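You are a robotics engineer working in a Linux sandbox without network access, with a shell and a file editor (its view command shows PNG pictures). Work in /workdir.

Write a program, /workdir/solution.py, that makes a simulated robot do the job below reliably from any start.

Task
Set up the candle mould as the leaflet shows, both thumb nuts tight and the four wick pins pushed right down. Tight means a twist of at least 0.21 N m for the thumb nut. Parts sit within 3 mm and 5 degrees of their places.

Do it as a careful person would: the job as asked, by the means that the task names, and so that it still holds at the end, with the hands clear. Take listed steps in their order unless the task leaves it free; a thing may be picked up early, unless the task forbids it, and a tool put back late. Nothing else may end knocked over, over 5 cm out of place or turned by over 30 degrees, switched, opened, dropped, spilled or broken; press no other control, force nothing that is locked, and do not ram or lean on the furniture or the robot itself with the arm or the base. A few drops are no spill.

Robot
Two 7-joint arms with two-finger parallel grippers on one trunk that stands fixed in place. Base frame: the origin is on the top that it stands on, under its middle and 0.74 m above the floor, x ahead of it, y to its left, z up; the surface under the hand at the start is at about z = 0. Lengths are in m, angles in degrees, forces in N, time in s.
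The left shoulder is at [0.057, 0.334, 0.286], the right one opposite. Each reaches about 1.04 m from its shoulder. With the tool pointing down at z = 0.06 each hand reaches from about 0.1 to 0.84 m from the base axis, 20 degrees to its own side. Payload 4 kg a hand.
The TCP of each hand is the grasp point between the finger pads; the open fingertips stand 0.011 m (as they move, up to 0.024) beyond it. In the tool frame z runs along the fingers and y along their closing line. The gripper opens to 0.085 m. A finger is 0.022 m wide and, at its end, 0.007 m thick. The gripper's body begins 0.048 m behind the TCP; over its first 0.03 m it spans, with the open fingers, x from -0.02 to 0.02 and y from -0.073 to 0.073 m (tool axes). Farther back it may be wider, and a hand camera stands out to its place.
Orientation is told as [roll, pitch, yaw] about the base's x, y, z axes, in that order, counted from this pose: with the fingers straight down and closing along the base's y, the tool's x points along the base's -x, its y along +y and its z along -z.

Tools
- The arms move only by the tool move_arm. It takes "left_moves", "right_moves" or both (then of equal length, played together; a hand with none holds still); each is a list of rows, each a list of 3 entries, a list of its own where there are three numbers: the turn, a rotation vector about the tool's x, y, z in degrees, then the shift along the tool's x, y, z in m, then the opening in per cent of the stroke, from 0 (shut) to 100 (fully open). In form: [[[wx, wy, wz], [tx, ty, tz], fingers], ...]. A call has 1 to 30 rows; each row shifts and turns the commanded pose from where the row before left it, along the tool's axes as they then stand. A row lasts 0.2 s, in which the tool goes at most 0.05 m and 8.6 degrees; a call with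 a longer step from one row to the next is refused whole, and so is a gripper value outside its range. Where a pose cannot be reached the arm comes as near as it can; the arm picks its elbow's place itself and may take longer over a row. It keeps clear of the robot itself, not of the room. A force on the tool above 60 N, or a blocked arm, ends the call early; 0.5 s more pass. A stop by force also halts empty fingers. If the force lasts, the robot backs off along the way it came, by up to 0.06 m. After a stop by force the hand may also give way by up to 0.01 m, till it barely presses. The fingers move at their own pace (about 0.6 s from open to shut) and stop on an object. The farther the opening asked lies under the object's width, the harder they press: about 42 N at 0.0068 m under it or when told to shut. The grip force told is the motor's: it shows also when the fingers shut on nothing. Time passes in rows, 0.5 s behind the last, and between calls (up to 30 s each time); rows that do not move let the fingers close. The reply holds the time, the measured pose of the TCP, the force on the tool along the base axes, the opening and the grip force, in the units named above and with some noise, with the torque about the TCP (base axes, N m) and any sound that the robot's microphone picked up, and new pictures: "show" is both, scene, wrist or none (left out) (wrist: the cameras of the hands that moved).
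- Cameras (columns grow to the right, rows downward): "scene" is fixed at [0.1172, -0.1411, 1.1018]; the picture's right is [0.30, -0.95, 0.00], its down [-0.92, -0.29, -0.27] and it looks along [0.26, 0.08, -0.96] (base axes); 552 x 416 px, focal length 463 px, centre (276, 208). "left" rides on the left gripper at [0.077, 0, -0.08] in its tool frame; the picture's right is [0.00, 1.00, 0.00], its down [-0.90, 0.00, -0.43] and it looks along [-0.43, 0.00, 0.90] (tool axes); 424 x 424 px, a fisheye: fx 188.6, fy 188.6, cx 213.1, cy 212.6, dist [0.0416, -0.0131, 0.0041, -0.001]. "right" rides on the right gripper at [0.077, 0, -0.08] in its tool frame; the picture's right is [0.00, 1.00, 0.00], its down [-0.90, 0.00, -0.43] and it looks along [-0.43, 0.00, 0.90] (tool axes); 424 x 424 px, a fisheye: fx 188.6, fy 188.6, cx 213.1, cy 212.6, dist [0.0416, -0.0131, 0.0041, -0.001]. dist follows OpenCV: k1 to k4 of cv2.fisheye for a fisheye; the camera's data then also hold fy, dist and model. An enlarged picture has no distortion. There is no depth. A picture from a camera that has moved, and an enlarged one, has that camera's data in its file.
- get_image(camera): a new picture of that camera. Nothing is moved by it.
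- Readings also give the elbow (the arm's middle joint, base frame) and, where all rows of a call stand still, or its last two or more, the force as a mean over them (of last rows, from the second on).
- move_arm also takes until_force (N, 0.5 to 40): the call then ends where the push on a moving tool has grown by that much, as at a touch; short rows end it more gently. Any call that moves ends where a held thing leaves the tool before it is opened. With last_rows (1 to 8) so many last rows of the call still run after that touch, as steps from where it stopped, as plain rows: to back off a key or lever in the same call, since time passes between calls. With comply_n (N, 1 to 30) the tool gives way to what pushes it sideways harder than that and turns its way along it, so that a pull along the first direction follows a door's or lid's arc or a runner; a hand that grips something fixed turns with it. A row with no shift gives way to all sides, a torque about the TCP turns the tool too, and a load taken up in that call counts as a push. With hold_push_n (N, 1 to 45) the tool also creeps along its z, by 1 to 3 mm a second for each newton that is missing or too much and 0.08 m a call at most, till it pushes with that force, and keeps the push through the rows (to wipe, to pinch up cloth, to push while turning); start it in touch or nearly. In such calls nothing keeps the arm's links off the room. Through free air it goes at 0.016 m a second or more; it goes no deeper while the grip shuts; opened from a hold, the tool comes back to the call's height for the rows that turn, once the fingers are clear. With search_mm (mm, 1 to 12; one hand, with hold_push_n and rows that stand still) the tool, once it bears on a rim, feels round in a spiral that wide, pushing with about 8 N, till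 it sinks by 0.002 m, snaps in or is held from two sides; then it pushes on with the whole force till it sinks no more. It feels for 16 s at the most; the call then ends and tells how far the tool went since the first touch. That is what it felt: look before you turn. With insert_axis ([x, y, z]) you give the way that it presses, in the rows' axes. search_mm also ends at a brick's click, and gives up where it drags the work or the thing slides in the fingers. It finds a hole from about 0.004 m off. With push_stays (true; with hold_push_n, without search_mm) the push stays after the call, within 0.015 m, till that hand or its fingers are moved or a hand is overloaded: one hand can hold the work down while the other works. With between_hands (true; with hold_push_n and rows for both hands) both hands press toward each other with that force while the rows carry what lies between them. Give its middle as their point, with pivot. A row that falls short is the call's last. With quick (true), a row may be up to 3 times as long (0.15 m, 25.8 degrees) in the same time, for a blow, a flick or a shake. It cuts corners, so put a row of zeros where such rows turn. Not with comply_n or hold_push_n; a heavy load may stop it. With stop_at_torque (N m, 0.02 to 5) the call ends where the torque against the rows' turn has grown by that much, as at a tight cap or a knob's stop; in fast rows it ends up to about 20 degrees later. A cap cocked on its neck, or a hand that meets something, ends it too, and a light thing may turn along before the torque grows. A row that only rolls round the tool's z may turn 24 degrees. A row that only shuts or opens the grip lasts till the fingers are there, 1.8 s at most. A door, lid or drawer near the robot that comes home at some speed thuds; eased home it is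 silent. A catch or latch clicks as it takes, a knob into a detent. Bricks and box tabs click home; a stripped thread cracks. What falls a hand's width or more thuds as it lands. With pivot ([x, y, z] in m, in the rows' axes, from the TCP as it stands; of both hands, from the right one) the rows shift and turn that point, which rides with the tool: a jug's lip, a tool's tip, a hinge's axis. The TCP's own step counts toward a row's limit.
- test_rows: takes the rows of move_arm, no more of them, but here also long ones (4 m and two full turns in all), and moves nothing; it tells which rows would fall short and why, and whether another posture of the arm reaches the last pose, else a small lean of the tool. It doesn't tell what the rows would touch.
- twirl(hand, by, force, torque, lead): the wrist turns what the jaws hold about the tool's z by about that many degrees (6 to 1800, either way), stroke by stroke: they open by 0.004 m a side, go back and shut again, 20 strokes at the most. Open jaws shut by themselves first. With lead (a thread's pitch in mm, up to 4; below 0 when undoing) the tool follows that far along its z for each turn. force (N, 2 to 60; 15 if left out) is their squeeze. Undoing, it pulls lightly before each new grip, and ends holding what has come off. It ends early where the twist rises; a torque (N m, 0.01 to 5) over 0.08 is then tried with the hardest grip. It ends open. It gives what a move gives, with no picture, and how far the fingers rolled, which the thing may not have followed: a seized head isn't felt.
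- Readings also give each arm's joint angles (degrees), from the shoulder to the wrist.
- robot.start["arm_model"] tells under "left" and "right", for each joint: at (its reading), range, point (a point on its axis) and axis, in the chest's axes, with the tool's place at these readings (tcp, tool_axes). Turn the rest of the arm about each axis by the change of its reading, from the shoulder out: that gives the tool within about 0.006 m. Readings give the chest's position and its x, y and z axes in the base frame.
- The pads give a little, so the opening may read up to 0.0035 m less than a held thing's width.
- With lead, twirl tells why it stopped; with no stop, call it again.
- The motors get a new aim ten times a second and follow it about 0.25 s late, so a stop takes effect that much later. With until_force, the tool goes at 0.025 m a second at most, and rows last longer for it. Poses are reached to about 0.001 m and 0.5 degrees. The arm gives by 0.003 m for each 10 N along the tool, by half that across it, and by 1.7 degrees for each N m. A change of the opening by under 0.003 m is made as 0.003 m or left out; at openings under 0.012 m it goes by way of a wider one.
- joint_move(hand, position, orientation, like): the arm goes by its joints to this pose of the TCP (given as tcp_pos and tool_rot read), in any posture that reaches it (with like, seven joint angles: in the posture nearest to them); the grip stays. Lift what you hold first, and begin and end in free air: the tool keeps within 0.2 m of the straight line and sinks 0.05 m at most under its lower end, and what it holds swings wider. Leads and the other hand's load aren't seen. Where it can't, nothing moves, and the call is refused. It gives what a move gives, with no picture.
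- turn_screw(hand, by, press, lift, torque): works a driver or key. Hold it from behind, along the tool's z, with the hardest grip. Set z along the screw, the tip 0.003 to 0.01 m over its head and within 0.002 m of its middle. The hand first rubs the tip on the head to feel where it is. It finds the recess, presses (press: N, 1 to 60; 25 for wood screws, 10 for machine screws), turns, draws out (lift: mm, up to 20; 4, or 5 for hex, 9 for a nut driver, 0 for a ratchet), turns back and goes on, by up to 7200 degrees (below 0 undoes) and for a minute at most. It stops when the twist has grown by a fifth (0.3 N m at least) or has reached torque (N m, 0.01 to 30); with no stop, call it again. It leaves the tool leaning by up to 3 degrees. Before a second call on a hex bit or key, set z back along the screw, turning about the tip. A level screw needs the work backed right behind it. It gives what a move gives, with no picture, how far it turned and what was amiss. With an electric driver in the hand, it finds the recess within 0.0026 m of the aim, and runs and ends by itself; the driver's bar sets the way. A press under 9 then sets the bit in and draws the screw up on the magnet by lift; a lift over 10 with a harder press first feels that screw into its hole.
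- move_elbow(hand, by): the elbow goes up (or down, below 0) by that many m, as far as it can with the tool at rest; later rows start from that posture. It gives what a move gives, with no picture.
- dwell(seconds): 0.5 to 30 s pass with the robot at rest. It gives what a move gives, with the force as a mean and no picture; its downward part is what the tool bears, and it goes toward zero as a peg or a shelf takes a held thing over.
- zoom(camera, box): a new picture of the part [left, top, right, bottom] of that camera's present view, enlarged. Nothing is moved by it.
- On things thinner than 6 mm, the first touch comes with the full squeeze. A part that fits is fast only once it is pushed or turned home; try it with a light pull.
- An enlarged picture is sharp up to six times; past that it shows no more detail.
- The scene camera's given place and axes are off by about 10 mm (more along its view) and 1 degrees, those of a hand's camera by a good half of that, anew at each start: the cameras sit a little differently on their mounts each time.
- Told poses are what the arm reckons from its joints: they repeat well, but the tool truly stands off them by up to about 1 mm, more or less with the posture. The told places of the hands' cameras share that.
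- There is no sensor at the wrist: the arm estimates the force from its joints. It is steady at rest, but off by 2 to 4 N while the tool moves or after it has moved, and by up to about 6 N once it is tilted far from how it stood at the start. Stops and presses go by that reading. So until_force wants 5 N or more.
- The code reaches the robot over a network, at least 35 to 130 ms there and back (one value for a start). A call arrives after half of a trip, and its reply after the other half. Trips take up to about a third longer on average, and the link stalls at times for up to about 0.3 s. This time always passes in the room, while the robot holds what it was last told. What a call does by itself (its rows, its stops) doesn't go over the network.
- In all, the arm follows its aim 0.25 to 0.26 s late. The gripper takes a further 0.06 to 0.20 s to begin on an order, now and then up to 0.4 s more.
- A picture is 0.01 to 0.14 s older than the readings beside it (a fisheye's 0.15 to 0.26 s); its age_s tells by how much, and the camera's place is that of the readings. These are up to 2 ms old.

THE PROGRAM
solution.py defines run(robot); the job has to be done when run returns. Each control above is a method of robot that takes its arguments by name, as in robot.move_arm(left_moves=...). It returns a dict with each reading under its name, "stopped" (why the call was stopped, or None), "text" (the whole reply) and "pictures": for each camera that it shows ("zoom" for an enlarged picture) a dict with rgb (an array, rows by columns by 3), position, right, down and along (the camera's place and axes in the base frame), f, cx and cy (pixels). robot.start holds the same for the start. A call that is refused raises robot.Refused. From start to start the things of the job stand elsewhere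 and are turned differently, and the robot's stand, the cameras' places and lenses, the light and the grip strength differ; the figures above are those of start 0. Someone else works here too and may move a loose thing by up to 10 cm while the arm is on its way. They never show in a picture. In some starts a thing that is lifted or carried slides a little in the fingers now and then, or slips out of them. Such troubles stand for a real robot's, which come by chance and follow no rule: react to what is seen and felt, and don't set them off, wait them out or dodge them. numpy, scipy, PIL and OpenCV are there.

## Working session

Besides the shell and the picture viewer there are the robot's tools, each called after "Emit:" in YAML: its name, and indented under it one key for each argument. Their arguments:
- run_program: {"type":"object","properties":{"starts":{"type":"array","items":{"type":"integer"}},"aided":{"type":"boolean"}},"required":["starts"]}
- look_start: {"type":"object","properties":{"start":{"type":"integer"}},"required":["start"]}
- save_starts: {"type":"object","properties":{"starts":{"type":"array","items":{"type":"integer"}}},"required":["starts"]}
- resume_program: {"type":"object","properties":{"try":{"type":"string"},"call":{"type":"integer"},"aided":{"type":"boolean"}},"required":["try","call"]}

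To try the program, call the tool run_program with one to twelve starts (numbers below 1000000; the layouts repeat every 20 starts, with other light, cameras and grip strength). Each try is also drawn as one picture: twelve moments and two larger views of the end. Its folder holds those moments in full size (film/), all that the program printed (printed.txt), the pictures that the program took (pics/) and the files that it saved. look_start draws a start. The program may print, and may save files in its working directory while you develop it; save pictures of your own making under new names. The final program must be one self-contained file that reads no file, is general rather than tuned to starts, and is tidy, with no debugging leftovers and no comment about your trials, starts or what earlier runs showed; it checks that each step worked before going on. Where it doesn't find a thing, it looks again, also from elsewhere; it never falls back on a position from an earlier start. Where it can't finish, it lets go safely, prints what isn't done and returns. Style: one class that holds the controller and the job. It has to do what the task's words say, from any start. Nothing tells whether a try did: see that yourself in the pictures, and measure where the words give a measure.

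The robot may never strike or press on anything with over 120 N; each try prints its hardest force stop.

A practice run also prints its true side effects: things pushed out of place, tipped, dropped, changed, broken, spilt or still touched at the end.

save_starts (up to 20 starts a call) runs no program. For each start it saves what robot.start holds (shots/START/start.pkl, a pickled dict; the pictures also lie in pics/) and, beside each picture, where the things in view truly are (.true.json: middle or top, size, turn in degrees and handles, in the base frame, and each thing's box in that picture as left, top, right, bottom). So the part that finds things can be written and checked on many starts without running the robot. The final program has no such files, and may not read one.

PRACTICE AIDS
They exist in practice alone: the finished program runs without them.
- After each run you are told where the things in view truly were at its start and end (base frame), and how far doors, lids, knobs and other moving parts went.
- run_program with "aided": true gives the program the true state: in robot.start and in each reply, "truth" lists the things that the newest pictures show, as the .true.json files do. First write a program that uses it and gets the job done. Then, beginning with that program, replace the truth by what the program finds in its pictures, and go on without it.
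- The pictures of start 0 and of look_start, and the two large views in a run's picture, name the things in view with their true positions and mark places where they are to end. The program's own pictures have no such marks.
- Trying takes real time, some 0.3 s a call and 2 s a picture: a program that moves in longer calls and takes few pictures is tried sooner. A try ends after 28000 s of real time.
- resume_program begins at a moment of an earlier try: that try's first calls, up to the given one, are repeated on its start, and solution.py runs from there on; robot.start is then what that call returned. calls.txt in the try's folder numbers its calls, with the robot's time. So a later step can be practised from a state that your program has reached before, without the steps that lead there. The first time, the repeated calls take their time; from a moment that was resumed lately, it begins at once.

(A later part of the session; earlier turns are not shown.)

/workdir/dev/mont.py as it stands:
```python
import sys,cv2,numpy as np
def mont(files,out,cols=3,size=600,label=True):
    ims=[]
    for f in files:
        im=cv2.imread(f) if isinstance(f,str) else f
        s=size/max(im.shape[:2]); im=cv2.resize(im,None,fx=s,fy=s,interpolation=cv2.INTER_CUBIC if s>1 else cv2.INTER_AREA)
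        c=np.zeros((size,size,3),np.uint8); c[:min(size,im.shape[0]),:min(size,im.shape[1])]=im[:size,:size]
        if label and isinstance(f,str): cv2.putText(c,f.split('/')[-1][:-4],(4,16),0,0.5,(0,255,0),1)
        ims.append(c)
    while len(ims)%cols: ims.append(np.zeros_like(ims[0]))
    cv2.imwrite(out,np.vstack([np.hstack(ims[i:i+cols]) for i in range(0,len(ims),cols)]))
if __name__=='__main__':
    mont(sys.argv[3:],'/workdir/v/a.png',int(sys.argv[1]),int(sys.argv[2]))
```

Emit:
run_program:
  starts: [280,281,282,283,284,285,286,287,288,289]
  aided: true

```text
start 280: the program ran to its end; ended at 1060 s after 835 calls; force stops 0; side effects: none; picture: runs/029_start280/film.png
truly, at the start (base frame, m): mould base middle [0.385, -0.04, 0.083], turned -89.0 degrees; silicone plug middle [0.203, 0.024, 0.013], turned 124.0 degrees; mould tube middle [0.264, 0.1, 0.045], turned 3.0 degrees; wick pin middle [0.441, -0.292, 0.084], turned -90.0 degrees; silicone plug middle [0.2, 0.194, 0.013], turned 34.0 degrees; mould tube middle [0.398, 0.214, 0.045], turned 1.0 degrees; wick pin middle [0.441, -0.331, 0.084], turned -90.0 degrees; silicone plug middle [0.232, 0.36, 0.013], turned 62.0 degrees; mould tube middle [0.573, 0.207, 0.045], turned 45.0 degrees; wick pin middle [0.441, -0.37, 0.084], turned -90.0 degrees; silicone plug middle [0.385, 0.374, 0.013], turned -58.0 degrees; mould tube middle [0.302, 0.265, 0.045], turned -175.0 degrees; wick pin middle [0.441, -0.409, 0.084], turned -90.0 degrees; pouring plate middle [0.19, -0.206, 0.007], turned -89.0 degrees; pin guide bar middle [0.475, -0.05, 0.017], turned -90.0 degrees; spacer middle [0.338, -0.232, 0.01], turned 49.0 degrees
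truly, at the end (base frame, m): mould base middle [0.384, -0.04, 0.083], turned -89.0 degrees; silicone plug middle [0.384, -0.01, 0.025], turned 85.0 degrees; mould tube middle [0.387, -0.131, 0.071], turned -5.0 degrees; wick pin middle [0.441, -0.292, 0.084], turned -90.0 degrees; silicone plug middle [0.386, -0.07, 0.025], turned -24.0 degrees; mould tube middle [0.386, -0.07, 0.071], turned 33.0 degrees; wick pin middle [0.441, -0.331, 0.084], turned -90.0 degrees; silicone plug middle [0.383, 0.049, 0.025], turned 27.0 degrees; mould tube middle [0.382, 0.049, 0.071], turned 37.0 degrees; wick pin middle [0.441, -0.37, 0.084], turned -90.0 degrees; silicone plug middle [0.387, -0.131, 0.025], turned -64.0 degrees; mould tube middle [0.384, -0.01, 0.071], turned -144.0 degrees; wick pin middle [0.441, -0.409, 0.084], turned -90.0 degrees; pouring plate middle [0.385, -0.041, 0.118], turned -89.0 degrees; pin guide bar middle [0.426, 0.144, 0.01], turned -85.0 degrees; spacer middle [0.381, 0.097, 0.134], turned 40.0 degrees
FAILED bar the bar is not where it was
built 11 MB 435

start 281: the program ran to its end; ended at 1281 s after 835 calls; force stops 0; side effects: none; picture: runs/029_start281/film.png
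truly, at the start (base frame, m): mould base middle [0.387, -0.062, 0.083], turned -88.0 degrees; silicone plug middle [0.383, 0.383, 0.013], turned 94.0 degrees; mould tube middle [0.273, 0.217, 0.045], turned -89.0 degrees; wick pin middle [0.441, -0.292, 0.084], turned -90.0 degrees; silicone plug middle [0.394, 0.318, 0.013], turned -171.0 degrees; mould tube middle [0.387, 0.207, 0.045], turned -31.0 degrees; wick pin middle [0.441, -0.331, 0.084], turned -90.0 degrees; silicone plug middle [0.312, 0.312, 0.013], turned -167.0 degrees; mould tube middle [0.484, 0.234, 0.045], turned 26.0 degrees; wick pin middle [0.442, -0.37, 0.084], turned -90.0 degrees; silicone plug middle [0.052, 0.115, 0.013], turned 81.0 degrees; mould tube middle [0.267, 0.135, 0.045], turned 60.0 degrees; wick pin middle [0.442, -0.409, 0.084], turned -90.0 degrees; pouring plate middle [0.207, -0.092, 0.014], turned -56.0 degrees; pin guide bar middle [0.475, -0.05, 0.017], turned -90.0 degrees; spacer middle [0.387, -0.348, 0.01], turned -136.0 degrees
truly, at the end (base frame, m): mould base middle [0.387, -0.062, 0.083], turned -87.0 degrees; silicone plug middle [0.385, -0.032, 0.025], turned 67.0 degrees; mould tube middle [0.383, 0.028, 0.071], turned -119.0 degrees; wick pin middle [0.441, -0.292, 0.084], turned -90.0 degrees; silicone plug middle [0.391, -0.152, 0.025], turned 142.0 degrees; mould tube middle [0.386, -0.033, 0.071], turned -42.0 degrees; wick pin middle [0.441, -0.331, 0.084], turned -90.0 degrees; silicone plug middle [0.388, -0.093, 0.025], turned -174.0 degrees; mould tube middle [0.388, -0.092, 0.071], turned 18.0 degrees; wick pin middle [0.442, -0.37, 0.084], turned -90.0 degrees; silicone plug middle [0.383, 0.028, 0.025], turned 31.0 degrees; mould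 tube middle [0.39, -0.152, 0.071], turned 53.0 degrees; wick pin middle [0.442, -0.409, 0.084], turned -90.0 degrees; pouring plate middle [0.386, -0.062, 0.118], turned 93.0 degrees; pin guide bar middle [0.523, -0.044, 0.01], turned -95.0 degrees; spacer middle [0.38, 0.076, 0.134], turned -115.0 degrees
FAILED bar the bar cannot be reached
built 11 MB 471

start 282: the program ran to its end; ended at 1074 s after 699 calls; force stops 0; side effects: none; picture: runs/029_start282/film.png
truly, at the start (base frame, m): mould base middle [0.394, 0.028, 0.083], turned -93.0 degrees; silicone plug middle [0.207, 0.25, 0.013], turned -5.0 degrees; mould tube middle [0.378, 0.291, 0.045], turned -35.0 degrees; wick pin middle [0.441, -0.192, 0.084], turned -90.0 degrees; silicone plug middle [0.206, 0.4, 0.013], turned 92.0 degrees; mould tube middle [0.15, 0.164, 0.045], turned 38.0 degrees; wick pin middle [0.441, -0.231, 0.084], turned -90.0 degrees; silicone plug middle [0.578, 0.295, 0.013], turned -173.0 degrees; mould tube middle [0.461, 0.402, 0.045], turned 28.0 degrees; wick pin middle [0.441, -0.27, 0.084], turned -90.0 degrees; silicone plug middle [0.308, 0.414, 0.013], turned 165.0 degrees; mould tube middle [0.484, 0.277, 0.045], turned -124.0 degrees; wick pin middle [0.442, -0.309, 0.084], turned -90.0 degrees; pouring plate middle [0.097, -0.072, 0.007], turned 88.0 degrees; pin guide bar middle [0.475, 0.05, 0.017], turned -90.0 degrees; spacer middle [0.217, -0.058, 0.01], turned 18.0 degrees
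truly, at the end (base frame, m): mould base middle [0.394, 0.028, 0.083], turned -93.0 degrees; silicone plug middle [0.395, 0.057, 0.025], turned -9.0 degrees; mould tube middle [0.39, -0.063, 0.071], turned -37.0 degrees; wick pin middle [0.441, -0.192, 0.084], turned -90.0 degrees; silicone plug middle [0.398, 0.118, 0.025], turned 130.0 degrees; mould tube middle [0.398, 0.118, 0.071], turned 36.0 degrees; wick pin middle [0.441, -0.231, 0.084], turned -90.0 degrees; silicone plug middle [0.39, -0.063, 0.025], turned 164.0 degrees; mould tube middle [0.396, 0.057, 0.071], turned -24.0 degrees; wick pin middle [0.441, -0.27, 0.084], turned -90.0 degrees; silicone plug middle [0.393, -0.003, 0.025], turned 161.0 degrees; mould tube middle [0.392, -0.003, 0.071], turned -176.0 degrees; wick pin middle [0.442, -0.309, 0.084], turned -90.0 degrees; pouring plate middle [0.394, 0.027, 0.118], turned 88.0 degrees; pin guide bar middle [0.368, 0.394, 0.005], turned 43.0 degrees; spacer middle [0.38, -0.126, 0.03], turned 130.0 degrees
FAILED spacer the spacer cannot be reached
built 10 MB 522

start 283: the program ran to its end; ended at 972 s after 708 calls; force stops 0; side effects: none; picture: runs/029_start283/film.png
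truly, at the start (base frame, m): mould base middle [0.395, -0.078, 0.083], turned -88.0 degrees; silicone plug middle [0.35, 0.121, 0.013], turned -84.0 degrees; mould tube middle [0.127, 0.144, 0.045], turned -22.0 degrees; wick pin middle [0.441, -0.292, 0.084], turned -90.0 degrees; silicone plug middle [0.149, 0.223, 0.013], turned -12.0 degrees; mould tube middle [0.417, 0.291, 0.045], turned 113.0 degrees; wick pin middle [0.441, -0.331, 0.084], turned -90.0 degrees; silicone plug middle [0.171, 0.028, 0.013], turned -54.0 degrees; mould tube middle [0.506, 0.165, 0.045], turned 149.0 degrees; wick pin middle [0.442, -0.37, 0.084], turned -90.0 degrees; silicone plug middle [0.23, 0.127, 0.013], turned 82.0 degrees; mould tube middle [0.506, 0.316, 0.045], turned -137.0 degrees; wick pin middle [0.442, -0.409, 0.084], turned -90.0 degrees; pouring plate middle [0.275, -0.098, 0.019], turned -88.0 degrees; pin guide bar middle [0.475, -0.05, 0.017], turned -90.0 degrees; spacer middle [0.26, -0.476, 0.01], turned -102.0 degrees
truly, at the end (base frame, m): mould base middle [0.395, -0.078, 0.083], turned -88.0 degrees; silicone plug middle [0.398, -0.168, 0.025], turned -113.0 degrees; mould tube middle [0.398, -0.168, 0.071], turned -130.0 degrees; wick pin middle [0.397, -0.108, 0.097], turned -87.0 degrees; silicone plug middle [0.391, 0.013, 0.025], turned -81.0 degrees; mould tube middle [0.396, -0.108, 0.071], turned 106.0 degrees; wick pin middle [0.394, -0.048, 0.097], turned -47.0 degrees; silicone plug middle [0.396, -0.108, 0.025], turned 8.0 degrees; mould tube middle [0.393, -0.048, 0.071], turned 121.0 degrees; wick pin middle [0.399, -0.167, 0.097], turned -87.0 degrees; silicone plug middle [0.394, -0.048, 0.025], turned 124.0 degrees; mould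 tube middle [0.391, 0.012, 0.071], turned -146.0 degrees; wick pin middle [0.392, 0.013, 0.097], turned 23.0 degrees; pouring plate middle [0.395, -0.078, 0.118], turned -88.0 degrees; pin guide bar middle [0.396, -0.077, 0.149], turned -88.0 degrees; spacer middle [0.401, -0.215, 0.134], turned -42.0 degrees
built 18 MB 412

start 284: the program ran to its end; ended at 1443 s after 949 calls; force stops 0; side effects: none; picture: runs/029_start284/film.png
truly, at the start (base frame, m): mould base middle [0.275, 0.022, 0.083], turned 81.0 degrees; silicone plug middle [0.322, 0.308, 0.013], turned -167.0 degrees; mould tube middle [0.325, 0.374, 0.045], turned 111.0 degrees; wick pin middle [0.341, -0.242, 0.084], turned -90.0 degrees; silicone plug middle [0.408, 0.228, 0.013], turned -66.0 degrees; mould tube middle [0.166, 0.359, 0.045], turned 122.0 degrees; wick pin middle [0.341, -0.281, 0.084], turned -90.0 degrees; silicone plug middle [0.101, 0.189, 0.013], turned -91.0 degrees; mould tube middle [0.158, 0.216, 0.045], turned 177.0 degrees; wick pin middle [0.342, -0.32, 0.084], turned -90.0 degrees; silicone plug middle [0.251, 0.263, 0.013], turned -130.0 degrees; mould tube middle [0.239, 0.397, 0.045], turned 12.0 degrees; wick pin middle [0.342, -0.359, 0.084], turned -90.0 degrees; pouring plate middle [0.155, 0.0, 0.019], turned -90.0 degrees; pin guide bar middle [0.375, 0.0, 0.017], turned -90.0 degrees; spacer middle [0.427, -0.319, 0.01], turned 13.0 degrees
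truly, at the end (base frame, m): mould base middle [0.275, 0.022, 0.083], turned 81.0 degrees; silicone plug middle [0.261, -0.067, 0.025], turned 163.0 degrees; mould tube middle [0.261, -0.068, 0.071], turned 22.0 degrees; wick pin middle [0.27, -0.008, 0.097], turned -88.0 degrees; silicone plug middle [0.271, -0.008, 0.025], turned -89.0 degrees; mould tube middle [0.289, 0.111, 0.071], turned -38.0 degrees; wick pin middle [0.28, 0.051, 0.097], turned -88.0 degrees; silicone plug middle [0.289, 0.111, 0.025], turned -107.0 degrees; mould tube middle [0.271, -0.008, 0.071], turned -173.0 degrees; wick pin middle [0.29, 0.111, 0.097], turned -68.0 degrees; silicone plug middle [0.28, 0.052, 0.025], turned -100.0 degrees; mould tube middle [0.28, 0.052, 0.071], turned 72.0 degrees; wick pin middle [0.261, -0.067, 0.097], turned -89.0 degrees; pouring plate middle [0.275, 0.022, 0.118], turned -99.0 degrees; pin guide bar middle [0.276, 0.022, 0.149], turned -99.0 degrees; spacer middle [0.297, 0.159, 0.134], turned 126.0 degrees
built 18 MB 411

start 285: the program ran to its end; ended at 1485 s after 995 calls; force stops 0; side effects: none; picture: runs/029_start285/film.png
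truly, at the start (base frame, m): mould base middle [0.324, -0.011, 0.083], turned -84.0 degrees; silicone plug middle [0.084, -0.062, 0.013], turned 135.0 degrees; mould tube middle [0.377, 0.215, 0.045], turned -126.0 degrees; wick pin middle [0.391, -0.242, 0.084], turned -90.0 degrees; silicone plug middle [0.154, 0.233, 0.013], turned -163.0 degrees; mould tube middle [0.453, 0.274, 0.045], turned -28.0 degrees; wick pin middle [0.391, -0.281, 0.084], turned -90.0 degrees; silicone plug middle [0.196, 0.343, 0.013], turned -113.0 degrees; mould tube middle [0.404, 0.425, 0.045], turned 53.0 degrees; wick pin middle [0.391, -0.32, 0.084], turned -90.0 degrees; silicone plug middle [0.241, 0.271, 0.013], turned 115.0 degrees; mould tube middle [0.305, 0.355, 0.045], turned -80.0 degrees; wick pin middle [0.391, -0.359, 0.084], turned -90.0 degrees; pouring plate middle [0.205, 0.0, 0.019], turned -90.0 degrees; pin guide bar middle [0.425, 0.0, 0.017], turned -90.0 degrees; spacer middle [0.183, -0.225, 0.01], turned -105.0 degrees
truly, at the end (base frame, m): mould base middle [0.324, -0.011, 0.083], turned -84.0 degrees; silicone plug middle [0.333, -0.101, 0.025], turned 174.0 degrees; mould tube middle [0.333, -0.101, 0.071], turned 150.0 degrees; wick pin middle [0.329, -0.04, 0.097], turned -152.0 degrees; silicone plug middle [0.328, -0.041, 0.025], turned 132.0 degrees; mould tube middle [0.322, 0.018, 0.071], turned -69.0 degrees; wick pin middle [0.316, 0.079, 0.097], turned -4.0 degrees; silicone plug middle [0.315, 0.079, 0.025], turned -147.0 degrees; mould tube middle [0.316, 0.079, 0.071], turned -177.0 degrees; wick pin middle [0.322, 0.019, 0.097], turned -84.0 degrees; silicone plug middle [0.322, 0.019, 0.025], turned 72.0 degrees; mould tube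 middle [0.328, -0.04, 0.071], turned -53.0 degrees; wick pin middle [0.334, -0.101, 0.097], turned -74.0 degrees; pouring plate middle [0.325, -0.011, 0.118], turned -84.0 degrees; pin guide bar middle [0.325, -0.011, 0.149], turned -84.0 degrees; thumb nut middle [0.338, -0.148, 0.169], turned -138.0 degrees
built 18 MB 413

start 286: the program ran to its end; ended at 1955 s after 1230 calls; force stops 0; side effects: none; picture: runs/029_start286/film.png
truly, at the start (base frame, m): mould base middle [0.354, 0.139, 0.083], turned -93.0 degrees; silicone plug middle [0.144, 0.387, 0.013], turned -135.0 degrees; mould tube middle [0.224, 0.407, 0.045], turned 127.0 degrees; wick pin middle [0.441, -0.142, 0.084], turned -90.0 degrees; silicone plug middle [0.274, 0.341, 0.013], turned -93.0 degrees; mould tube middle [0.385, 0.365, 0.045], turned -97.0 degrees; wick pin middle [0.441, -0.181, 0.084], turned -90.0 degrees; silicone plug middle [0.114, 0.229, 0.013], turned -152.0 degrees; mould tube middle [0.373, 0.467, 0.045], turned -70.0 degrees; wick pin middle [0.441, -0.22, 0.084], turned -90.0 degrees; silicone plug middle [0.561, 0.426, 0.013], turned 127.0 degrees; mould tube middle [0.483, 0.336, 0.045], turned 95.0 degrees; wick pin middle [0.441, -0.259, 0.084], turned -90.0 degrees; pouring plate middle [0.255, 0.1, 0.019], turned -90.0 degrees; pin guide bar middle [0.462, 0.104, 0.017], turned -93.0 degrees; spacer middle [0.209, -0.336, 0.01], turned -97.0 degrees
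truly, at the end (base frame, m): mould base middle [0.355, 0.139, 0.083], turned -93.0 degrees; silicone plug middle [0.359, 0.228, 0.025], turned -7.0 degrees; mould tube middle [0.356, 0.169, 0.071], turned 84.0 degrees; wick pin middle [0.351, 0.05, 0.097], turned -73.0 degrees; mould tube middle [0.353, 0.109, 0.071], turned -120.0 degrees; wick pin middle [0.356, 0.169, 0.097], turned -92.0 degrees; mould tube middle [0.35, 0.049, 0.071], turned -74.0 degrees; wick pin middle [0.354, 0.109, 0.097], turned -83.0 degrees; mould tube middle [0.359, 0.228, 0.071], turned 124.0 degrees; wick pin middle [0.359, 0.229, 0.097], turned -136.0 degrees; pouring plate middle [0.355, 0.139, 0.118], turned -93.0 degrees; pin guide bar middle [0.355, 0.139, 0.149], turned -93.0 degrees; spacer middle [0.361, 0.277, 0.134], turned -30.0 degrees; spacer middle [0.348, 0.001, 0.134], turned -125.0 degrees; thumb nut middle [0.361, 0.277, 0.169], turned -125.0 degrees; thumb nut middle [0.348, 0.001, 0.169], turned 92.0 degrees
built 18 MB 572

start 287: the program ran to its end; ended at 1291 s after 929 calls; force stops 0; side effects: none; picture: runs/029_start287/film.png
truly, at the start (base frame, m): mould base middle [0.384, -0.069, 0.083], turned -83.0 degrees; silicone plug middle [0.521, 0.291, 0.013], turned -116.0 degrees; mould tube middle [0.264, 0.091, 0.045], turned 17.0 degrees; wick pin middle [0.441, -0.292, 0.084], turned -90.0 degrees; silicone plug middle [0.299, 0.363, 0.013], turned -23.0 degrees; mould tube middle [0.596, 0.237, 0.045], turned 93.0 degrees; wick pin middle [0.441, -0.331, 0.084], turned -90.0 degrees; silicone plug middle [0.14, 0.206, 0.013], turned -90.0 degrees; mould tube middle [0.328, 0.284, 0.045], turned 152.0 degrees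; wick pin middle [0.442, -0.37, 0.084], turned -90.0 degrees; silicone plug middle [0.417, 0.146, 0.013], turned -119.0 degrees; mould tube middle [0.357, 0.215, 0.045], turned -179.0 degrees; wick pin middle [0.442, -0.409, 0.084], turned -90.0 degrees; pouring plate middle [0.243, -0.124, 0.018], turned 104.0 degrees; pin guide bar middle [0.475, -0.05, 0.017], turned -90.0 degrees; spacer middle [0.512, -0.097, 0.01], turned 84.0 degrees
truly, at the end (base frame, m): mould base middle [0.38, -0.068, 0.083], turned -85.0 degrees; mould tube middle [0.388, -0.158, 0.071], turned 16.0 degrees; wick pin middle [0.388, -0.158, 0.097], turned -83.0 degrees; silicone plug middle [0.372, 0.021, 0.025], turned -46.0 degrees; mould tube middle [0.372, 0.021, 0.071], turned 86.0 degrees; wick pin middle [0.383, -0.097, 0.097], turned -75.0 degrees; silicone plug middle [0.378, -0.038, 0.025], turned -146.0 degrees; mould tube middle [0.378, -0.038, 0.071], turned 146.0 degrees; wick pin middle [0.378, -0.038, 0.097], turned -84.0 degrees; silicone plug middle [0.383, -0.098, 0.025], turned -146.0 degrees; mould tube middle [0.382, -0.098, 0.071], turned -175.0 degrees; wick pin middle [0.372, 0.021, 0.097], turned -44.0 degrees; pouring plate middle [0.38, -0.068, 0.118], turned 95.0 degrees; pin guide bar middle [0.381, -0.068, 0.149], turned -85.0 degrees; spacer middle [0.393, -0.205, 0.134], turned 28.0 degrees; spacer middle [0.368, 0.069, 0.134], turned 9.0 degrees
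built 18 MB 428

start 288: the program ran to its end; ended at 3108 s after 1972 calls; force stops 0; side effects: none; picture: runs/029_start288/film.png
truly, at the start (base frame, m): mould base middle [0.374, 0.082, 0.083], turned -86.0 degrees; silicone plug middle [0.399, 0.471, 0.013], turned 32.0 degrees; mould tube middle [0.598, 0.363, 0.045], turned -117.0 degrees; wick pin middle [0.441, -0.192, 0.084], turned -90.0 degrees; silicone plug middle [0.183, 0.28, 0.013], turned -15.0 degrees; mould tube middle [0.235, 0.405, 0.045], turned -142.0 degrees; wick pin middle [0.441, -0.231, 0.084], turned -90.0 degrees; silicone plug middle [0.38, 0.304, 0.013], turned -88.0 degrees; mould tube middle [0.464, 0.32, 0.045], turned 12.0 degrees; wick pin middle [0.441, -0.27, 0.084], turned -90.0 degrees; silicone plug middle [0.481, 0.452, 0.013], turned -153.0 degrees; mould tube middle [0.316, 0.399, 0.045], turned 147.0 degrees; wick pin middle [0.442, -0.309, 0.084], turned -90.0 degrees; pouring plate middle [0.22, 0.085, 0.013], turned 78.0 degrees; pin guide bar middle [0.466, 0.052, 0.017], turned -86.0 degrees; spacer middle [0.176, -0.303, 0.01], turned 24.0 degrees
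truly, at the end (base frame, m): mould base middle [0.374, 0.082, 0.083], turned -86.0 degrees; mould tube middle [0.371, 0.111, 0.071], turned -112.0 degrees; wick pin middle [0.377, 0.052, 0.097], turned -34.0 degrees; silicone plug middle [0.376, 0.052, 0.025], turned -81.0 degrees; mould tube middle [0.367, 0.171, 0.071], turned -168.0 degrees; wick pin middle [0.393, 0.161, 0.028], turned 149.0 degrees; silicone plug middle [0.381, -0.008, 0.025], turned -94.0 degrees; mould tube middle [0.381, -0.008, 0.071], turned 6.0 degrees; wick pin middle [0.372, 0.112, 0.097], turned -85.0 degrees; silicone plug middle [0.371, 0.112, 0.025], turned -169.0 degrees; mould tube middle [0.376, 0.052, 0.071], turned 141.0 degrees; wick pin middle [0.381, -0.007, 0.097], turned -66.0 degrees; pouring plate middle [0.374, 0.082, 0.118], turned 94.0 degrees; pin guide bar middle [0.374, 0.083, 0.149], turned -86.0 degrees; spacer middle [0.384, -0.055, 0.134], turned -33.0 degrees; thumb nut middle [0.384, -0.056, 0.169], turned -59.0 degrees
[0] is None or (kw.get('hand')!=a.name and a.name+'_moves' not in kw): return g(**kw)
                                                                                                  ~^^^^^^
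  File "solution.py", line 2146, in g
    if time.time()-_t0>MAXREAL[0]: raise SystemExit('real time is up')
                                   ^^^^^^^^^^^^^^^^^^^^^^^^^^^^^^^^^^^
SystemExit: real time is up

built 17 MB 571

start 289: the program ran to its end; ended at 1417 s after 978 calls; force stops 0; side effects: none; picture: runs/029_start289/film.png
truly, at the start (base frame, m): mould base middle [0.365, 0.34, 0.083], turned -89.0 degrees; silicone plug middle [0.17, 0.42, 0.013], turned 154.0 degrees; mould tube middle [0.221, 0.501, 0.045], turned -88.0 degrees; wick pin middle [0.441, 0.108, 0.084], turned -90.0 degrees; silicone plug middle [0.329, 0.578, 0.013], turned -82.0 degrees; mould tube middle [0.386, 0.706, 0.045], turned -81.0 degrees; wick pin middle [0.441, 0.069, 0.084], turned -90.0 degrees; silicone plug middle [0.44, 0.631, 0.013], turned 6.0 degrees; mould tube middle [0.209, 0.64, 0.045], turned -42.0 degrees; wick pin middle [0.441, 0.03, 0.084], turned -90.0 degrees; silicone plug middle [0.414, 0.544, 0.013], turned -74.0 degrees; mould tube middle [0.566, 0.649, 0.045], turned -166.0 degrees; wick pin middle [0.441, -0.009, 0.084], turned -90.0 degrees; pouring plate middle [0.076, 0.569, 0.007], turned 84.0 degrees; pin guide bar middle [0.474, 0.348, 0.017], turned -89.0 degrees; spacer middle [0.292, 0.016, 0.01], turned -124.0 degrees
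truly, at the end (base frame, m): mould base middle [0.365, 0.34, 0.083], turned -89.0 degrees; silicone plug middle [0.365, 0.369, 0.025], turned -123.0 degrees; mould tube middle [0.368, 0.249, 0.071], turned -147.0 degrees; wick pin middle [0.368, 0.25, 0.097], turned -89.0 degrees; mould tube middle [0.365, 0.309, 0.071], turned -88.0 degrees; wick pin middle [0.366, 0.31, 0.097], turned -67.0 degrees; silicone plug middle [0.363, 0.43, 0.025], turned 45.0 degrees; mould tube middle [0.364, 0.369, 0.071], turned -153.0 degrees; wick pin middle [0.365, 0.37, 0.097], turned -43.0 degrees; silicone plug middle [0.366, 0.31, 0.025], turned -111.0 degrees; mould tube middle [0.363, 0.429, 0.071], turned -175.0 degrees; wick pin middle [0.364, 0.43, 0.097], turned -25.0 degrees; pouring plate middle [0.365, 0.339, 0.118], turned 91.0 degrees; pin guide bar middle [0.366, 0.34, 0.149], turned -89.0 degrees; spacer middle [0.369, 0.202, 0.134], turned -122.0 degrees; spacer middle [0.363, 0.477, 0.134], turned 116.0 degrees
built 18 MB 426
```

```bash
cd /workdir; for s in 280 281 282 283 284 285 286 287 288 289; do echo "== $s"; grep -E "DROPS|DROPPED|TRUTH|FAILED|!! install|!! persist|SEEK|DRAG" runs/029_start$s/log.txt | cut -c1-170 | uniq -c | head -32; done
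```

```text
== 280
      1 DROPS {'plug': (), 'tube': (), 'plate': (), 'spacer': (), 'bar': (1, 2), 'nut': (1, 5), 'pin': (2,)}
      1 DROPPED bar [483.9 -40.9 236.7] to seat 99
      1 TRUTH [('e bar', [436.0, -43.0, 10.0], -89.0, 90)]
      1 !! install: RuntimeError the bar has slipped out
      1   SEEK bar [483.9 -40.9  12. ]
      1   plan_drag 2s left DRAG bar cost -1.7890519395053959 [449.4  93.2  46.6][-176.8   13.3   23.3] by [ -4.9 199.9   0. ]
      1   choose 3s left DRAG bar cost -1.7890519395053959 [449.4  93.2  46.6][-176.8   13.3   23.3] by [ -4.9 199.9   0. ]
      1 !! install: RuntimeError the bar is not where it was
      1   SEEK bar [444.9 167.4  11.7]
      1 !! install: RuntimeError the bar is not gripped properly
      1 !! install: RuntimeError the bar is not where it was
      1   SEEK bar [426.3 151.7   8.9]
      1 !! install: RuntimeError the bar is not where it was
      1   SEEK bar [428.5 143.9   5.9]
      1 !! install: RuntimeError the bar is not where it was
      1   SEEK bar [420.2 146.5  13.2]
      1 !! install: RuntimeError the bar is not where it was
      1 !! persist: RuntimeError the bar is not where it was
      1 FAILED bar the bar is not where it was
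== 281
      1 DROPS {'plug': (), 'tube': (2,), 'plate': (1,), 'spacer': (2,), 'bar': (1, 2), 'nut': (1, 4), 'pin': ()}
      1 DROPPED bar [471.4 -50.2 227.6] to seat 383
      1 TRUTH [('plate', [207.0, -92.0, 14.0], -56.0, 16), ('e bar', [514.0, -48.0, 10.0], -90.0, 90)]
      1   SEEK bar [471.4 -50.2  12. ]
      1 DROPPED tube [368.   76.9 290.7] to seat 170
      1 TRUTH [(' tube', [250.0, 142.0, 20.0], 8.0, 90), (' tube', [390.0, 211.0, 45.0], -34.0, 0), (' tube', [484.0, 234.0, 45.0], 26.0, 0), (' tube', [390.0, -152.0, 71.0], 53.
      1 !! install: RuntimeError the tube has slipped out
      1   SEEK tube [368.   76.9  12. ]
      1 DROPPED plate [290.9 -65.8 240.1] to seat 96
      1 TRUTH [(' tube', [383.0, 27.0, 71.0], -119.0, 180), ('plate', [284.0, -69.0, 18.0], -75.0, 10), ('e bar', [514.0, -48.0, 10.0], -90.0, 90)]
      1 !! install: RuntimeError the plate has slipped out
      1   SEEK plate [290.9 -65.8  12. ]
      1 DROPPED spacer [ 393.  -274.5  230.2] to seat 348
      1 TRUTH [(' tube', [383.0, 27.0, 71.0], -119.0, 180), ('e bar', [514.0, -48.0, 10.0], -90.0, 90), ('pacer', [142.0, -122.0, 9.0], -154.0, 90)]
      1 !! install: RuntimeError the spacer has slipped out
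      1   SEEK spacer [ 393.  -274.5   12. ]
      1   plan_drag 1s left DRAG bar cost 5.539623222234358 [497.4  77.6  47.4][ 73.5 128.4 -23.2] by [ -2. 280.   0.]
      1   choose 2s left DRAG bar cost 5.539623222234358 [497.4  77.6  47.4][ 73.5 128.4 -23.2] by [ -2. 280.   0.]
      1 !! install: RuntimeError the left arm is blocked
      1   plan_drag 1s left DRAG bar cost 10.53962322223436 [497.4  77.6  47.4][136.3 -78.   43. ] by [ -2. 280.   0.]
      1   choose 2s left DRAG bar cost 10.53962322223436 [497.4  77.6  47.4][136.3 -78.   43. ] by [ -2. 280.   0.]
      1 !! install: RuntimeError the left arm is blocked
      1   plan_drag 1s right DRAG bar cost 12.298466058176329 [498.6  71.2  47.7][-139.   -80.9  -37.2] by [ -2. 280.   0.]
      1   choose 2s right DRAG bar cost 12.298466058176329 [498.6  71.2  47.7][-139.   -80.9  -37.2] by [ -2. 280.   0.]
      1 !! install: RuntimeError the bar is not where it was
      1   SEEK bar [505.7 228.4  12.7]
      1 !! install: RuntimeError the bar cannot be reached
      1   SEEK bar [517.3 -44.4  13.6]
      1 !! install: RuntimeError the bar cannot be reached
      1   SEEK bar [526.4 -42.6  14.3]
      1 !! install: RuntimeError the bar cannot be reached
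      1   SEEK bar [526.1 -41.3  10.2]
== 282
      1 DROPS {'plug': (4,), 'tube': (), 'plate': (), 'spacer': (1,), 'bar': (1, 2), 'nut': (1, 5), 'pin': (1,)}
      1 DROPPED plug [279.8 196.6 151.7] to seat 0
      1 TRUTH [(' plug', [395.0, 58.0, 25.0], -9.0, 0), (' plug', [278.0, 205.0, 13.0], 113.0, 0), (' plug', [389.0, -63.0, 25.0], 165.0, 0), (' plug', [392.0, -3.0, 25.0], 162.0
      1 !! install: RuntimeError the plug has slipped out
      1   SEEK plug [279.8 196.6  12. ]
      1 DROPPED bar [367.  393.8  71.8] to seat 1
      1 TRUTH [('e bar', [368.0, 394.0, 5.0], 43.0, 0)]
      1   SEEK bar [367.  393.8  12. ]
      1 DROPPED spacer [273.8 -62.  229.1] to seat 123
      1 TRUTH [('pacer', [380.0, -126.0, 30.0], 130.0, 180)]
      1 !! install: RuntimeError the spacer has slipped out
      1   SEEK spacer [273.8 -62.   12. ]
      1 !! install: RuntimeError the spacer cannot be reached
      1   SEEK spacer [485.2 -10.7  10. ]
      1 !! install: RuntimeError the spacer cannot be reached
      1   SEEK spacer [485.  -10.7  10. ]
      1 !! install: RuntimeError the spacer cannot be reached
      1   SEEK spacer [485.  -10.6  10. ]
      1 !! install: RuntimeError the spacer cannot be reached
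      1   SEEK spacer [485.  -10.6  10. ]
      1 !! install: RuntimeError the spacer cannot be reached
      1   SEEK spacer [484.2  -9.4  11.9]
      1 !! install: RuntimeError the spacer cannot be reached
      1   SEEK spacer [483.5  -9.2  10. ]
      1 !! install: RuntimeError the spacer cannot be reached
      1 !! persist: RuntimeError the spacer cannot be reached
      1 FAILED spacer the spacer cannot be reached
== 283
      1 DROPS {'plug': (), 'tube': (), 'plate': (1,), 'spacer': (), 'bar': (1, 2), 'nut': (1, 3), 'pin': ()}
      1 DROPPED plate [394.9 -75.2 208.8] to seat 0
      1 TRUTH [('plate', [395.0, -78.0, 118.0], -88.0, 0)]
      1 !! install: RuntimeError the plate has slipped out
      1 DROPPED bar [396.  -77.9 196.8] to seat 1
      1 TRUTH [('e bar', [395.0, -78.0, 149.0], -88.0, 0)]
      1 !! install: RuntimeError the bar has slipped out
      1 DROPPED nut [ 400.4 -216.9  199.9] to seat 1
      1 TRUTH []
      1 !! install: RuntimeError the nut has slipped out
      1 DROPPED nut [391.9  58.4 191.8] to seat 3
      1 TRUTH []
      1 !! install: RuntimeError the nut has slipped out
== 284
      1 DROPS {'plug': (1,), 'tube': (), 'plate': (), 'spacer': (1,), 'bar': (1, 2), 'nut': (1, 5), 'pin': ()}
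      1 DROPPED plug [260.6 -67.1 178.9] to seat 0
      1 TRUTH [(' plug', [261.0, -67.0, 25.0], 163.0, 0), (' plug', [408.0, 228.0, 13.0], -66.0, 0), (' plug', [101.0, 189.0, 13.0], -91.0, 0), (' plug', [251.0, 263.0, 13.0], -1
      1 !! install: RuntimeError the plug has slipped out
      1 DROPPED bar [375.9 259.8  35.1] to seat 0
      1 TRUTH [('e bar', [376.0, 259.0, 5.0], 0.0, 0)]
      1   SEEK bar [375.9 259.8  12. ]
      1 !! install: RuntimeError the tube has slipped out
      1   SEEK tube [326.6 240.6  12. ]
      1 DROPPED spacer [ 282.1 -124.2  229.9] to seat 33
      1 TRUTH [(' tube', [280.0, 51.0, 71.0], 72.0, 180), ('pacer', [292.0, -178.0, 9.0], -24.0, 90)]
      1 !! install: RuntimeError the spacer has slipped out
      1 !! install: RuntimeError the spacer is not on its seat
      1   SEEK spacer [ 253.2 -114.4  123.6]
      1 !! install: RuntimeError the hand cannot get at the spacer
      1 !! install: RuntimeError the spacer is not where it was
      1   SEEK spacer [387.3 338.7  10. ]
      1 DROPPED bar [275.   22.6 200.3] to seat 1
      1 TRUTH [(' tube', [280.0, 51.0, 71.0], 72.0, 180), ('e bar', [275.0, 21.0, 149.0], -99.0, 0), ('pacer', [297.0, 158.0, 134.0], 126.0, 180)]
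      1 !! install: RuntimeError the bar has slipped out
      1 DROPPED nut [ 252.  -114.3  210.4] to seat 0
      1 TRUTH [(' tube', [280.0, 51.0, 71.0], 72.0, 180), ('pacer', [297.0, 158.0, 134.0], 126.0, 180)]
      1 !! install: RuntimeError the nut has slipped out
== 285
      1 DROPS {'plug': (), 'tube': (), 'plate': (1,), 'spacer': (1,), 'bar': (1, 2), 'nut': (1, 3), 'pin': (2,)}
      1 !! install: RuntimeError the plug has slipped out
      1   SEEK plug [ 84.1 -62.   12. ]
      1 !! install: RuntimeError the plug is not where it was
      1   SEEK plug [146.7 220.1  13. ]
      1 !! install: RuntimeError the tube has slipped out
      1   SEEK tube [445.8 297.3  12. ]
      1 DROPPED plate [324.7 -12.  193.5] to seat 1
      1 TRUTH [(' tube', [316.0, 78.0, 71.0], -177.0, 180), ('plate', [325.0, -11.0, 118.0], -84.0, 0)]
      1 !! install: RuntimeError the plate has slipped out
      1 DROPPED spacer [ 339.3 -147.4  191.6] to seat 1
      1 TRUTH [(' tube', [316.0, 78.0, 71.0], -177.0, 180), ('pacer', [339.0, -148.0, 134.0], -99.0, 0)]
      2 !! install: RuntimeError the spacer has slipped out
      1   SEEK spacer [  73.6 -220.9   12. ]
      1 DROPPED bar [325.9  -9.5 184.1] to seat 2
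      1 TRUTH [(' tube', [316.0, 78.0, 71.0], -177.0, 180), ('e bar', [324.0, -11.0, 149.0], -85.0, 0)]
      1 !! install: RuntimeError the bar has slipped out
      1 DROPPED nut [ 338.  -146.9  205.8] to seat 0
      1 TRUTH [(' tube', [316.0, 78.0, 71.0], -177.0, 180)]
      1 !! install: RuntimeError the nut has slipped out
      1 DROPPED nut [312.5 125.8 199.9] to seat 1
      1 TRUTH [(' tube', [316.0, 78.0, 71.0], -177.0, 180)]
      1 !! install: RuntimeError the nut has slipped out
      1 DROPPED pin [ 377.5 -133.6  363.6] to seat 105
      1 TRUTH [('k pin', [399.0, -94.0, 17.0], -5.0, 95), ('k pin', [391.0, -281.0, 84.0], -90.0, 1), (' tube', [316.0, 78.0, 71.0], -177.0, 180), ('k pin', [391.0, -320.0, 84.0]
      1 !! install: RuntimeError the pin has slipped out
      1   SEEK pin [ 377.5 -133.6   12. ]
== 286
      1 DROPS {'plug': (), 'tube': (2,), 'plate': (), 'spacer': (), 'bar': (1, 2), 'nut': (1, 3), 'pin': (4,)}
      1 DROPPED tube [396.1 145.  284.8] to seat 56
      1 TRUTH [(' tube', [224.0, 407.0, 45.0], 127.0, 0), (' tube', [385.0, 365.0, 45.0], -97.0, 0), (' tube', [350.0, 49.0, 71.0], -74.0, 0), (' tube', [443.0, 188.0, 38.0], 91.
      1 !! install: RuntimeError the tube has slipped out
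      1   SEEK tube [396.1 145.   12. ]
      1 !! install: RuntimeError no tube is to be seen
      1   SEEK tube [354.7 139.8  -0.6]
      1 DROPPED bar [355.6 138.7 194.8] to seat 1
      1 TRUTH [('e bar', [354.0, 139.0, 149.0], -92.0, 0)]
      1 !! install: RuntimeError the bar has slipped out
      1 DROPPED nut [363.9 -92.2 231.4] to seat 95
      1 TRUTH []
      1 !! install: RuntimeError the nut has slipped out
      1   SEEK nut [363.9 -92.2  12. ]
      1 DROPPED nut [266.  -76.7  47.7] to seat 1
      1 TRUTH [('b nut', [233.0, -98.0, 8.0], -34.0, 180), ('b nut', [348.0, 1.0, 169.0], 92.0, 0)]
      1 !! install: RuntimeError the nut has slipped out
      1   SEEK nut [266.  -76.7  12. ]
      1 DROPPED pin [362.9 224.4 348.8] to seat 1
      1 TRUTH [('k pin', [351.0, 50.0, 97.0], -73.0, 0), ('k pin', [356.0, 169.0, 97.0], -92.0, 0), ('k pin', [354.0, 109.0, 97.0], -83.0, 0), ('k pin', [359.0, 229.0, 97.0], -13
      1 !! install: RuntimeError the pin has slipped out
== 287
      1 DROPS {'plug': (), 'tube': (4,), 'plate': (1,), 'spacer': (), 'bar': (1, 2), 'nut': (1, 5), 'pin': ()}
      1 DROPPED tube [375.4  21.2 153. ] to seat 1
      1 TRUTH [(' tube', [394.0, -158.0, 71.0], 14.0, 0), (' tube', [374.0, 20.0, 71.0], 88.0, 0), (' tube', [382.0, -38.0, 71.0], 149.0, 0), (' tube', [388.0, -99.0, 71.0], -173
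      1 !! install: RuntimeError the tube has slipped out
      1 DROPPED plate [ 242.7 -130.9  186.3] to seat 154
      1 TRUTH [('plate', [239.0, -124.0, 18.0], 106.0, 4)]
      1 !! install: RuntimeError the plate has slipped out
      1   SEEK plate [ 242.7 -130.9   12. ]
      1 DROPPED bar [483.6 -56.2 235. ] to seat 99
      1 TRUTH [('e bar', [444.0, -54.0, 15.0], -87.0, 38)]
      1 !! install: RuntimeError the bar has slipped out
      1   SEEK bar [483.6 -56.2  12. ]
      1   plan_drag 2s left DRAG bar cost -0.6089567244137801 [443.8  74.2  49. ][-174.4   26.5   22.9] by [ -9.6 199.8   0. ]
      1   choose 3s left DRAG bar cost -0.6089567244137801 [443.8  74.2  49. ][-174.4   26.5   22.9] by [ -9.6 199.8   0. ]
      1 !! install: RuntimeError the bar is not where it was
      1   SEEK bar [436.8 145.8  13.3]
      1 DROPPED bar [379.  -69.1 194.4] to seat 6
      1 TRUTH [('e bar', [380.0, -68.0, 149.0], -85.0, 0)]
      1 !! install: RuntimeError the bar has slipped out
      1 DROPPED nut [ 392.7 -206.   199.7] to seat 1
      1 TRUTH []
      1 !! install: RuntimeError the nut has slipped out
      1 !! install: RuntimeError the nut is not on its seat
      1   SEEK nut [ 393.4 -205.5  153.8]
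== 288
      1 DROPS {'plug': (), 'tube': (), 'plate': (), 'spacer': (2,), 'bar': (1, 2), 'nut': (1, 5), 'pin': (3,)}
      1 !! install: RuntimeError the plug is not where it was
      1   SEEK plug [182.6 279.8  13. ]
      2 !! install: RuntimeError the left arm refuses the way
      1 DROPPED spacer [393.  144.6 233.7] to seat 72
      1 TRUTH [('pacer', [390.0, 103.0, 134.0], -8.0, 0)]
      1 !! install: RuntimeError the spacer has slipped out
      1   SEEK spacer [393.  144.6  12. ]
      1 !! install: RuntimeError no spacer is to be seen
      1   SEEK spacer [372.8  81.6  -0.3]
      1 DROPPED bar [373.5  83.3 196.3] to seat 2
      1 TRUTH [('e bar', [374.0, 82.0, 149.0], -85.0, 0)]
      1 !! install: RuntimeError the bar has slipped out
      1 DROPPED nut [ 309.3 -121.5  229.7] to seat 100
      1 TRUTH []
      1 !! install: RuntimeError the nut has slipped out
      1   SEEK nut [ 309.3 -121.5   12. ]
      1 DROPPED pin [378.9 117.3 362.6] to seat 10
      1 TRUTH [('k pin', [377.0, 52.0, 97.0], -34.0, 0), ('k pin', [393.0, 161.0, 28.0], 149.0, 107), ('k pin', [441.0, -270.0, 84.0], -90.0, 1), ('k pin', [381.0, -8.0, 97.0], -
      1 !! install: RuntimeError the pin has slipped out
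      1 !! install: RuntimeError the pin is not on its seat
      1   SEEK pin [370.8 111.6  18.4]
      1 !! install: RuntimeError no pin is to be seen
      1   SEEK pin [373.4  82.4  -0.4]
      1 !! install: RuntimeError no pin is to be seen
      1   SEEK pin [373.4  82.4  -0.4]
== 289
      1 DROPS {'plug': (3,), 'tube': (4,), 'plate': (1,), 'spacer': (), 'bar': (1, 2), 'nut': (1, 3), 'pin': (3,)}
      1 DROPPED plug [438.4 632.4 236.9] to seat 273
      1 TRUTH [(' plug', [170.0, 420.0, 13.0], 154.0, 0), (' plug', [367.0, 249.0, 25.0], -122.0, 0), (' plug', [440.0, 633.0, 13.0], 123.0, 180), (' plug', [366.0, 309.0, 25.0],
      1 !! install: RuntimeError the plug has slipped out
      1   SEEK plug [438.4 632.4  12. ]
      1 !! install: RuntimeError the plug has slipped out
      1   SEEK plug [443.7 617.6  12. ]
      1 !! install: RuntimeError the tube has slipped out
      1   SEEK tube [565.  649.7  12. ]
      1 DROPPED plate [364.1 343.3 195.2] to seat 1
      1 TRUTH [('plate', [365.0, 339.0, 118.0], 91.0, 0)]
      1 !! install: RuntimeError the plate has slipped out
      1 DROPPED bar [470.5 347.1 225.5] to seat 106
      1 TRUTH [('e bar', [472.0, 348.0, 17.0], -89.0, 0)]
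      1 !! install: RuntimeError the bar has slipped out
      1   SEEK bar [470.5 347.1  12. ]
      1 DROPPED bar [364.6 339.6 195.2] to seat 0
      1 TRUTH [('e bar', [365.0, 339.0, 149.0], -89.0, 0)]
      1 !! install: RuntimeError the bar has slipped out
      1 DROPPED nut [246.3  51.7 229. ] to seat 194
      1 TRUTH []
      1 !! install: RuntimeError the nut has slipped out
      1   SEEK nut [246.3  51.7  12. ]
      1 DROPPED nut [276.6 125.5  30.1] to seat 0
      1 TRUTH []
      1 !! install: RuntimeError the nut has slipped out
      1   SEEK nut [276.6 125.5  12. ]
      1 DROPPED pin [364.7 368.6 319.8] to seat 0
      1 TRUTH [('k pin', [367.0, 249.0, 97.0], -89.0, 0), ('k pin', [366.0, 309.0, 97.0], -67.0, 0), ('k pin', [365.0, 369.0, 97.0], -43.0, 0), ('k pin', [441.0, -9.0, 84.0], -90
      1 !! install: RuntimeError the pin has slipped out
```

```bash
cd /workdir; cat runs/02[4678]*/log.txt | grep "!! install" | sed 's/.*RuntimeError //' | sort | uniq -c | sort -rn; for d in runs/02[4678]*; do echo -n "$(basename $d | cut -c10-):$(grep -c '!! install.*slipped' $d/log.txt) "; done; echo; python dev/mont.py 2 800 runs/029_start280/drop*bar.jpg runs/029_start281/drop*bar.jpg runs/029_start282/drop*spacer.jpg runs/029_start288/drop*pin.jpg
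```

```text
     42 the mould is not where it was
     14 no tube can be reached
     14 no bar can be reached
     13 no nut can be reached
     11 no plate is to be seen
     10 the plug has slipped out
      7 the right arm refuses the way
      7 the plug is not where it was
      5 the tube has slipped out
      5 the nut has slipped out
      4 the left arm refuses the way
      3 the plate has slipped out
      3 the pin sticks above its seat
      3 the bar has slipped out
      2 the spacer is not where it was
      2 the plug is not on its seat
      2 the plate is not where it was
      2 the hand cannot get at the plug
      2 the hand cannot get at the bar
      2 the bar is not where it was
      1 the spacer has slipped out
      1 the plate sticks above its seat
      1 the plate is not on its seat
      1 the pin has slipped out
      1 the nut is not where it was
201:0 202:0 203:2 204:0 205:1 207:0 210:0 211:0 214:1 220:1 226:0 228:1 229:0 232:0 233:0 236:1 238:2 239:0 246:0 247:0 252:4 253:0 255:2 257:3 259:0 275:0 277:5 260:0 261:2 263:1 266:0 268:0 272:1 274:0 276:0 278:1 
```

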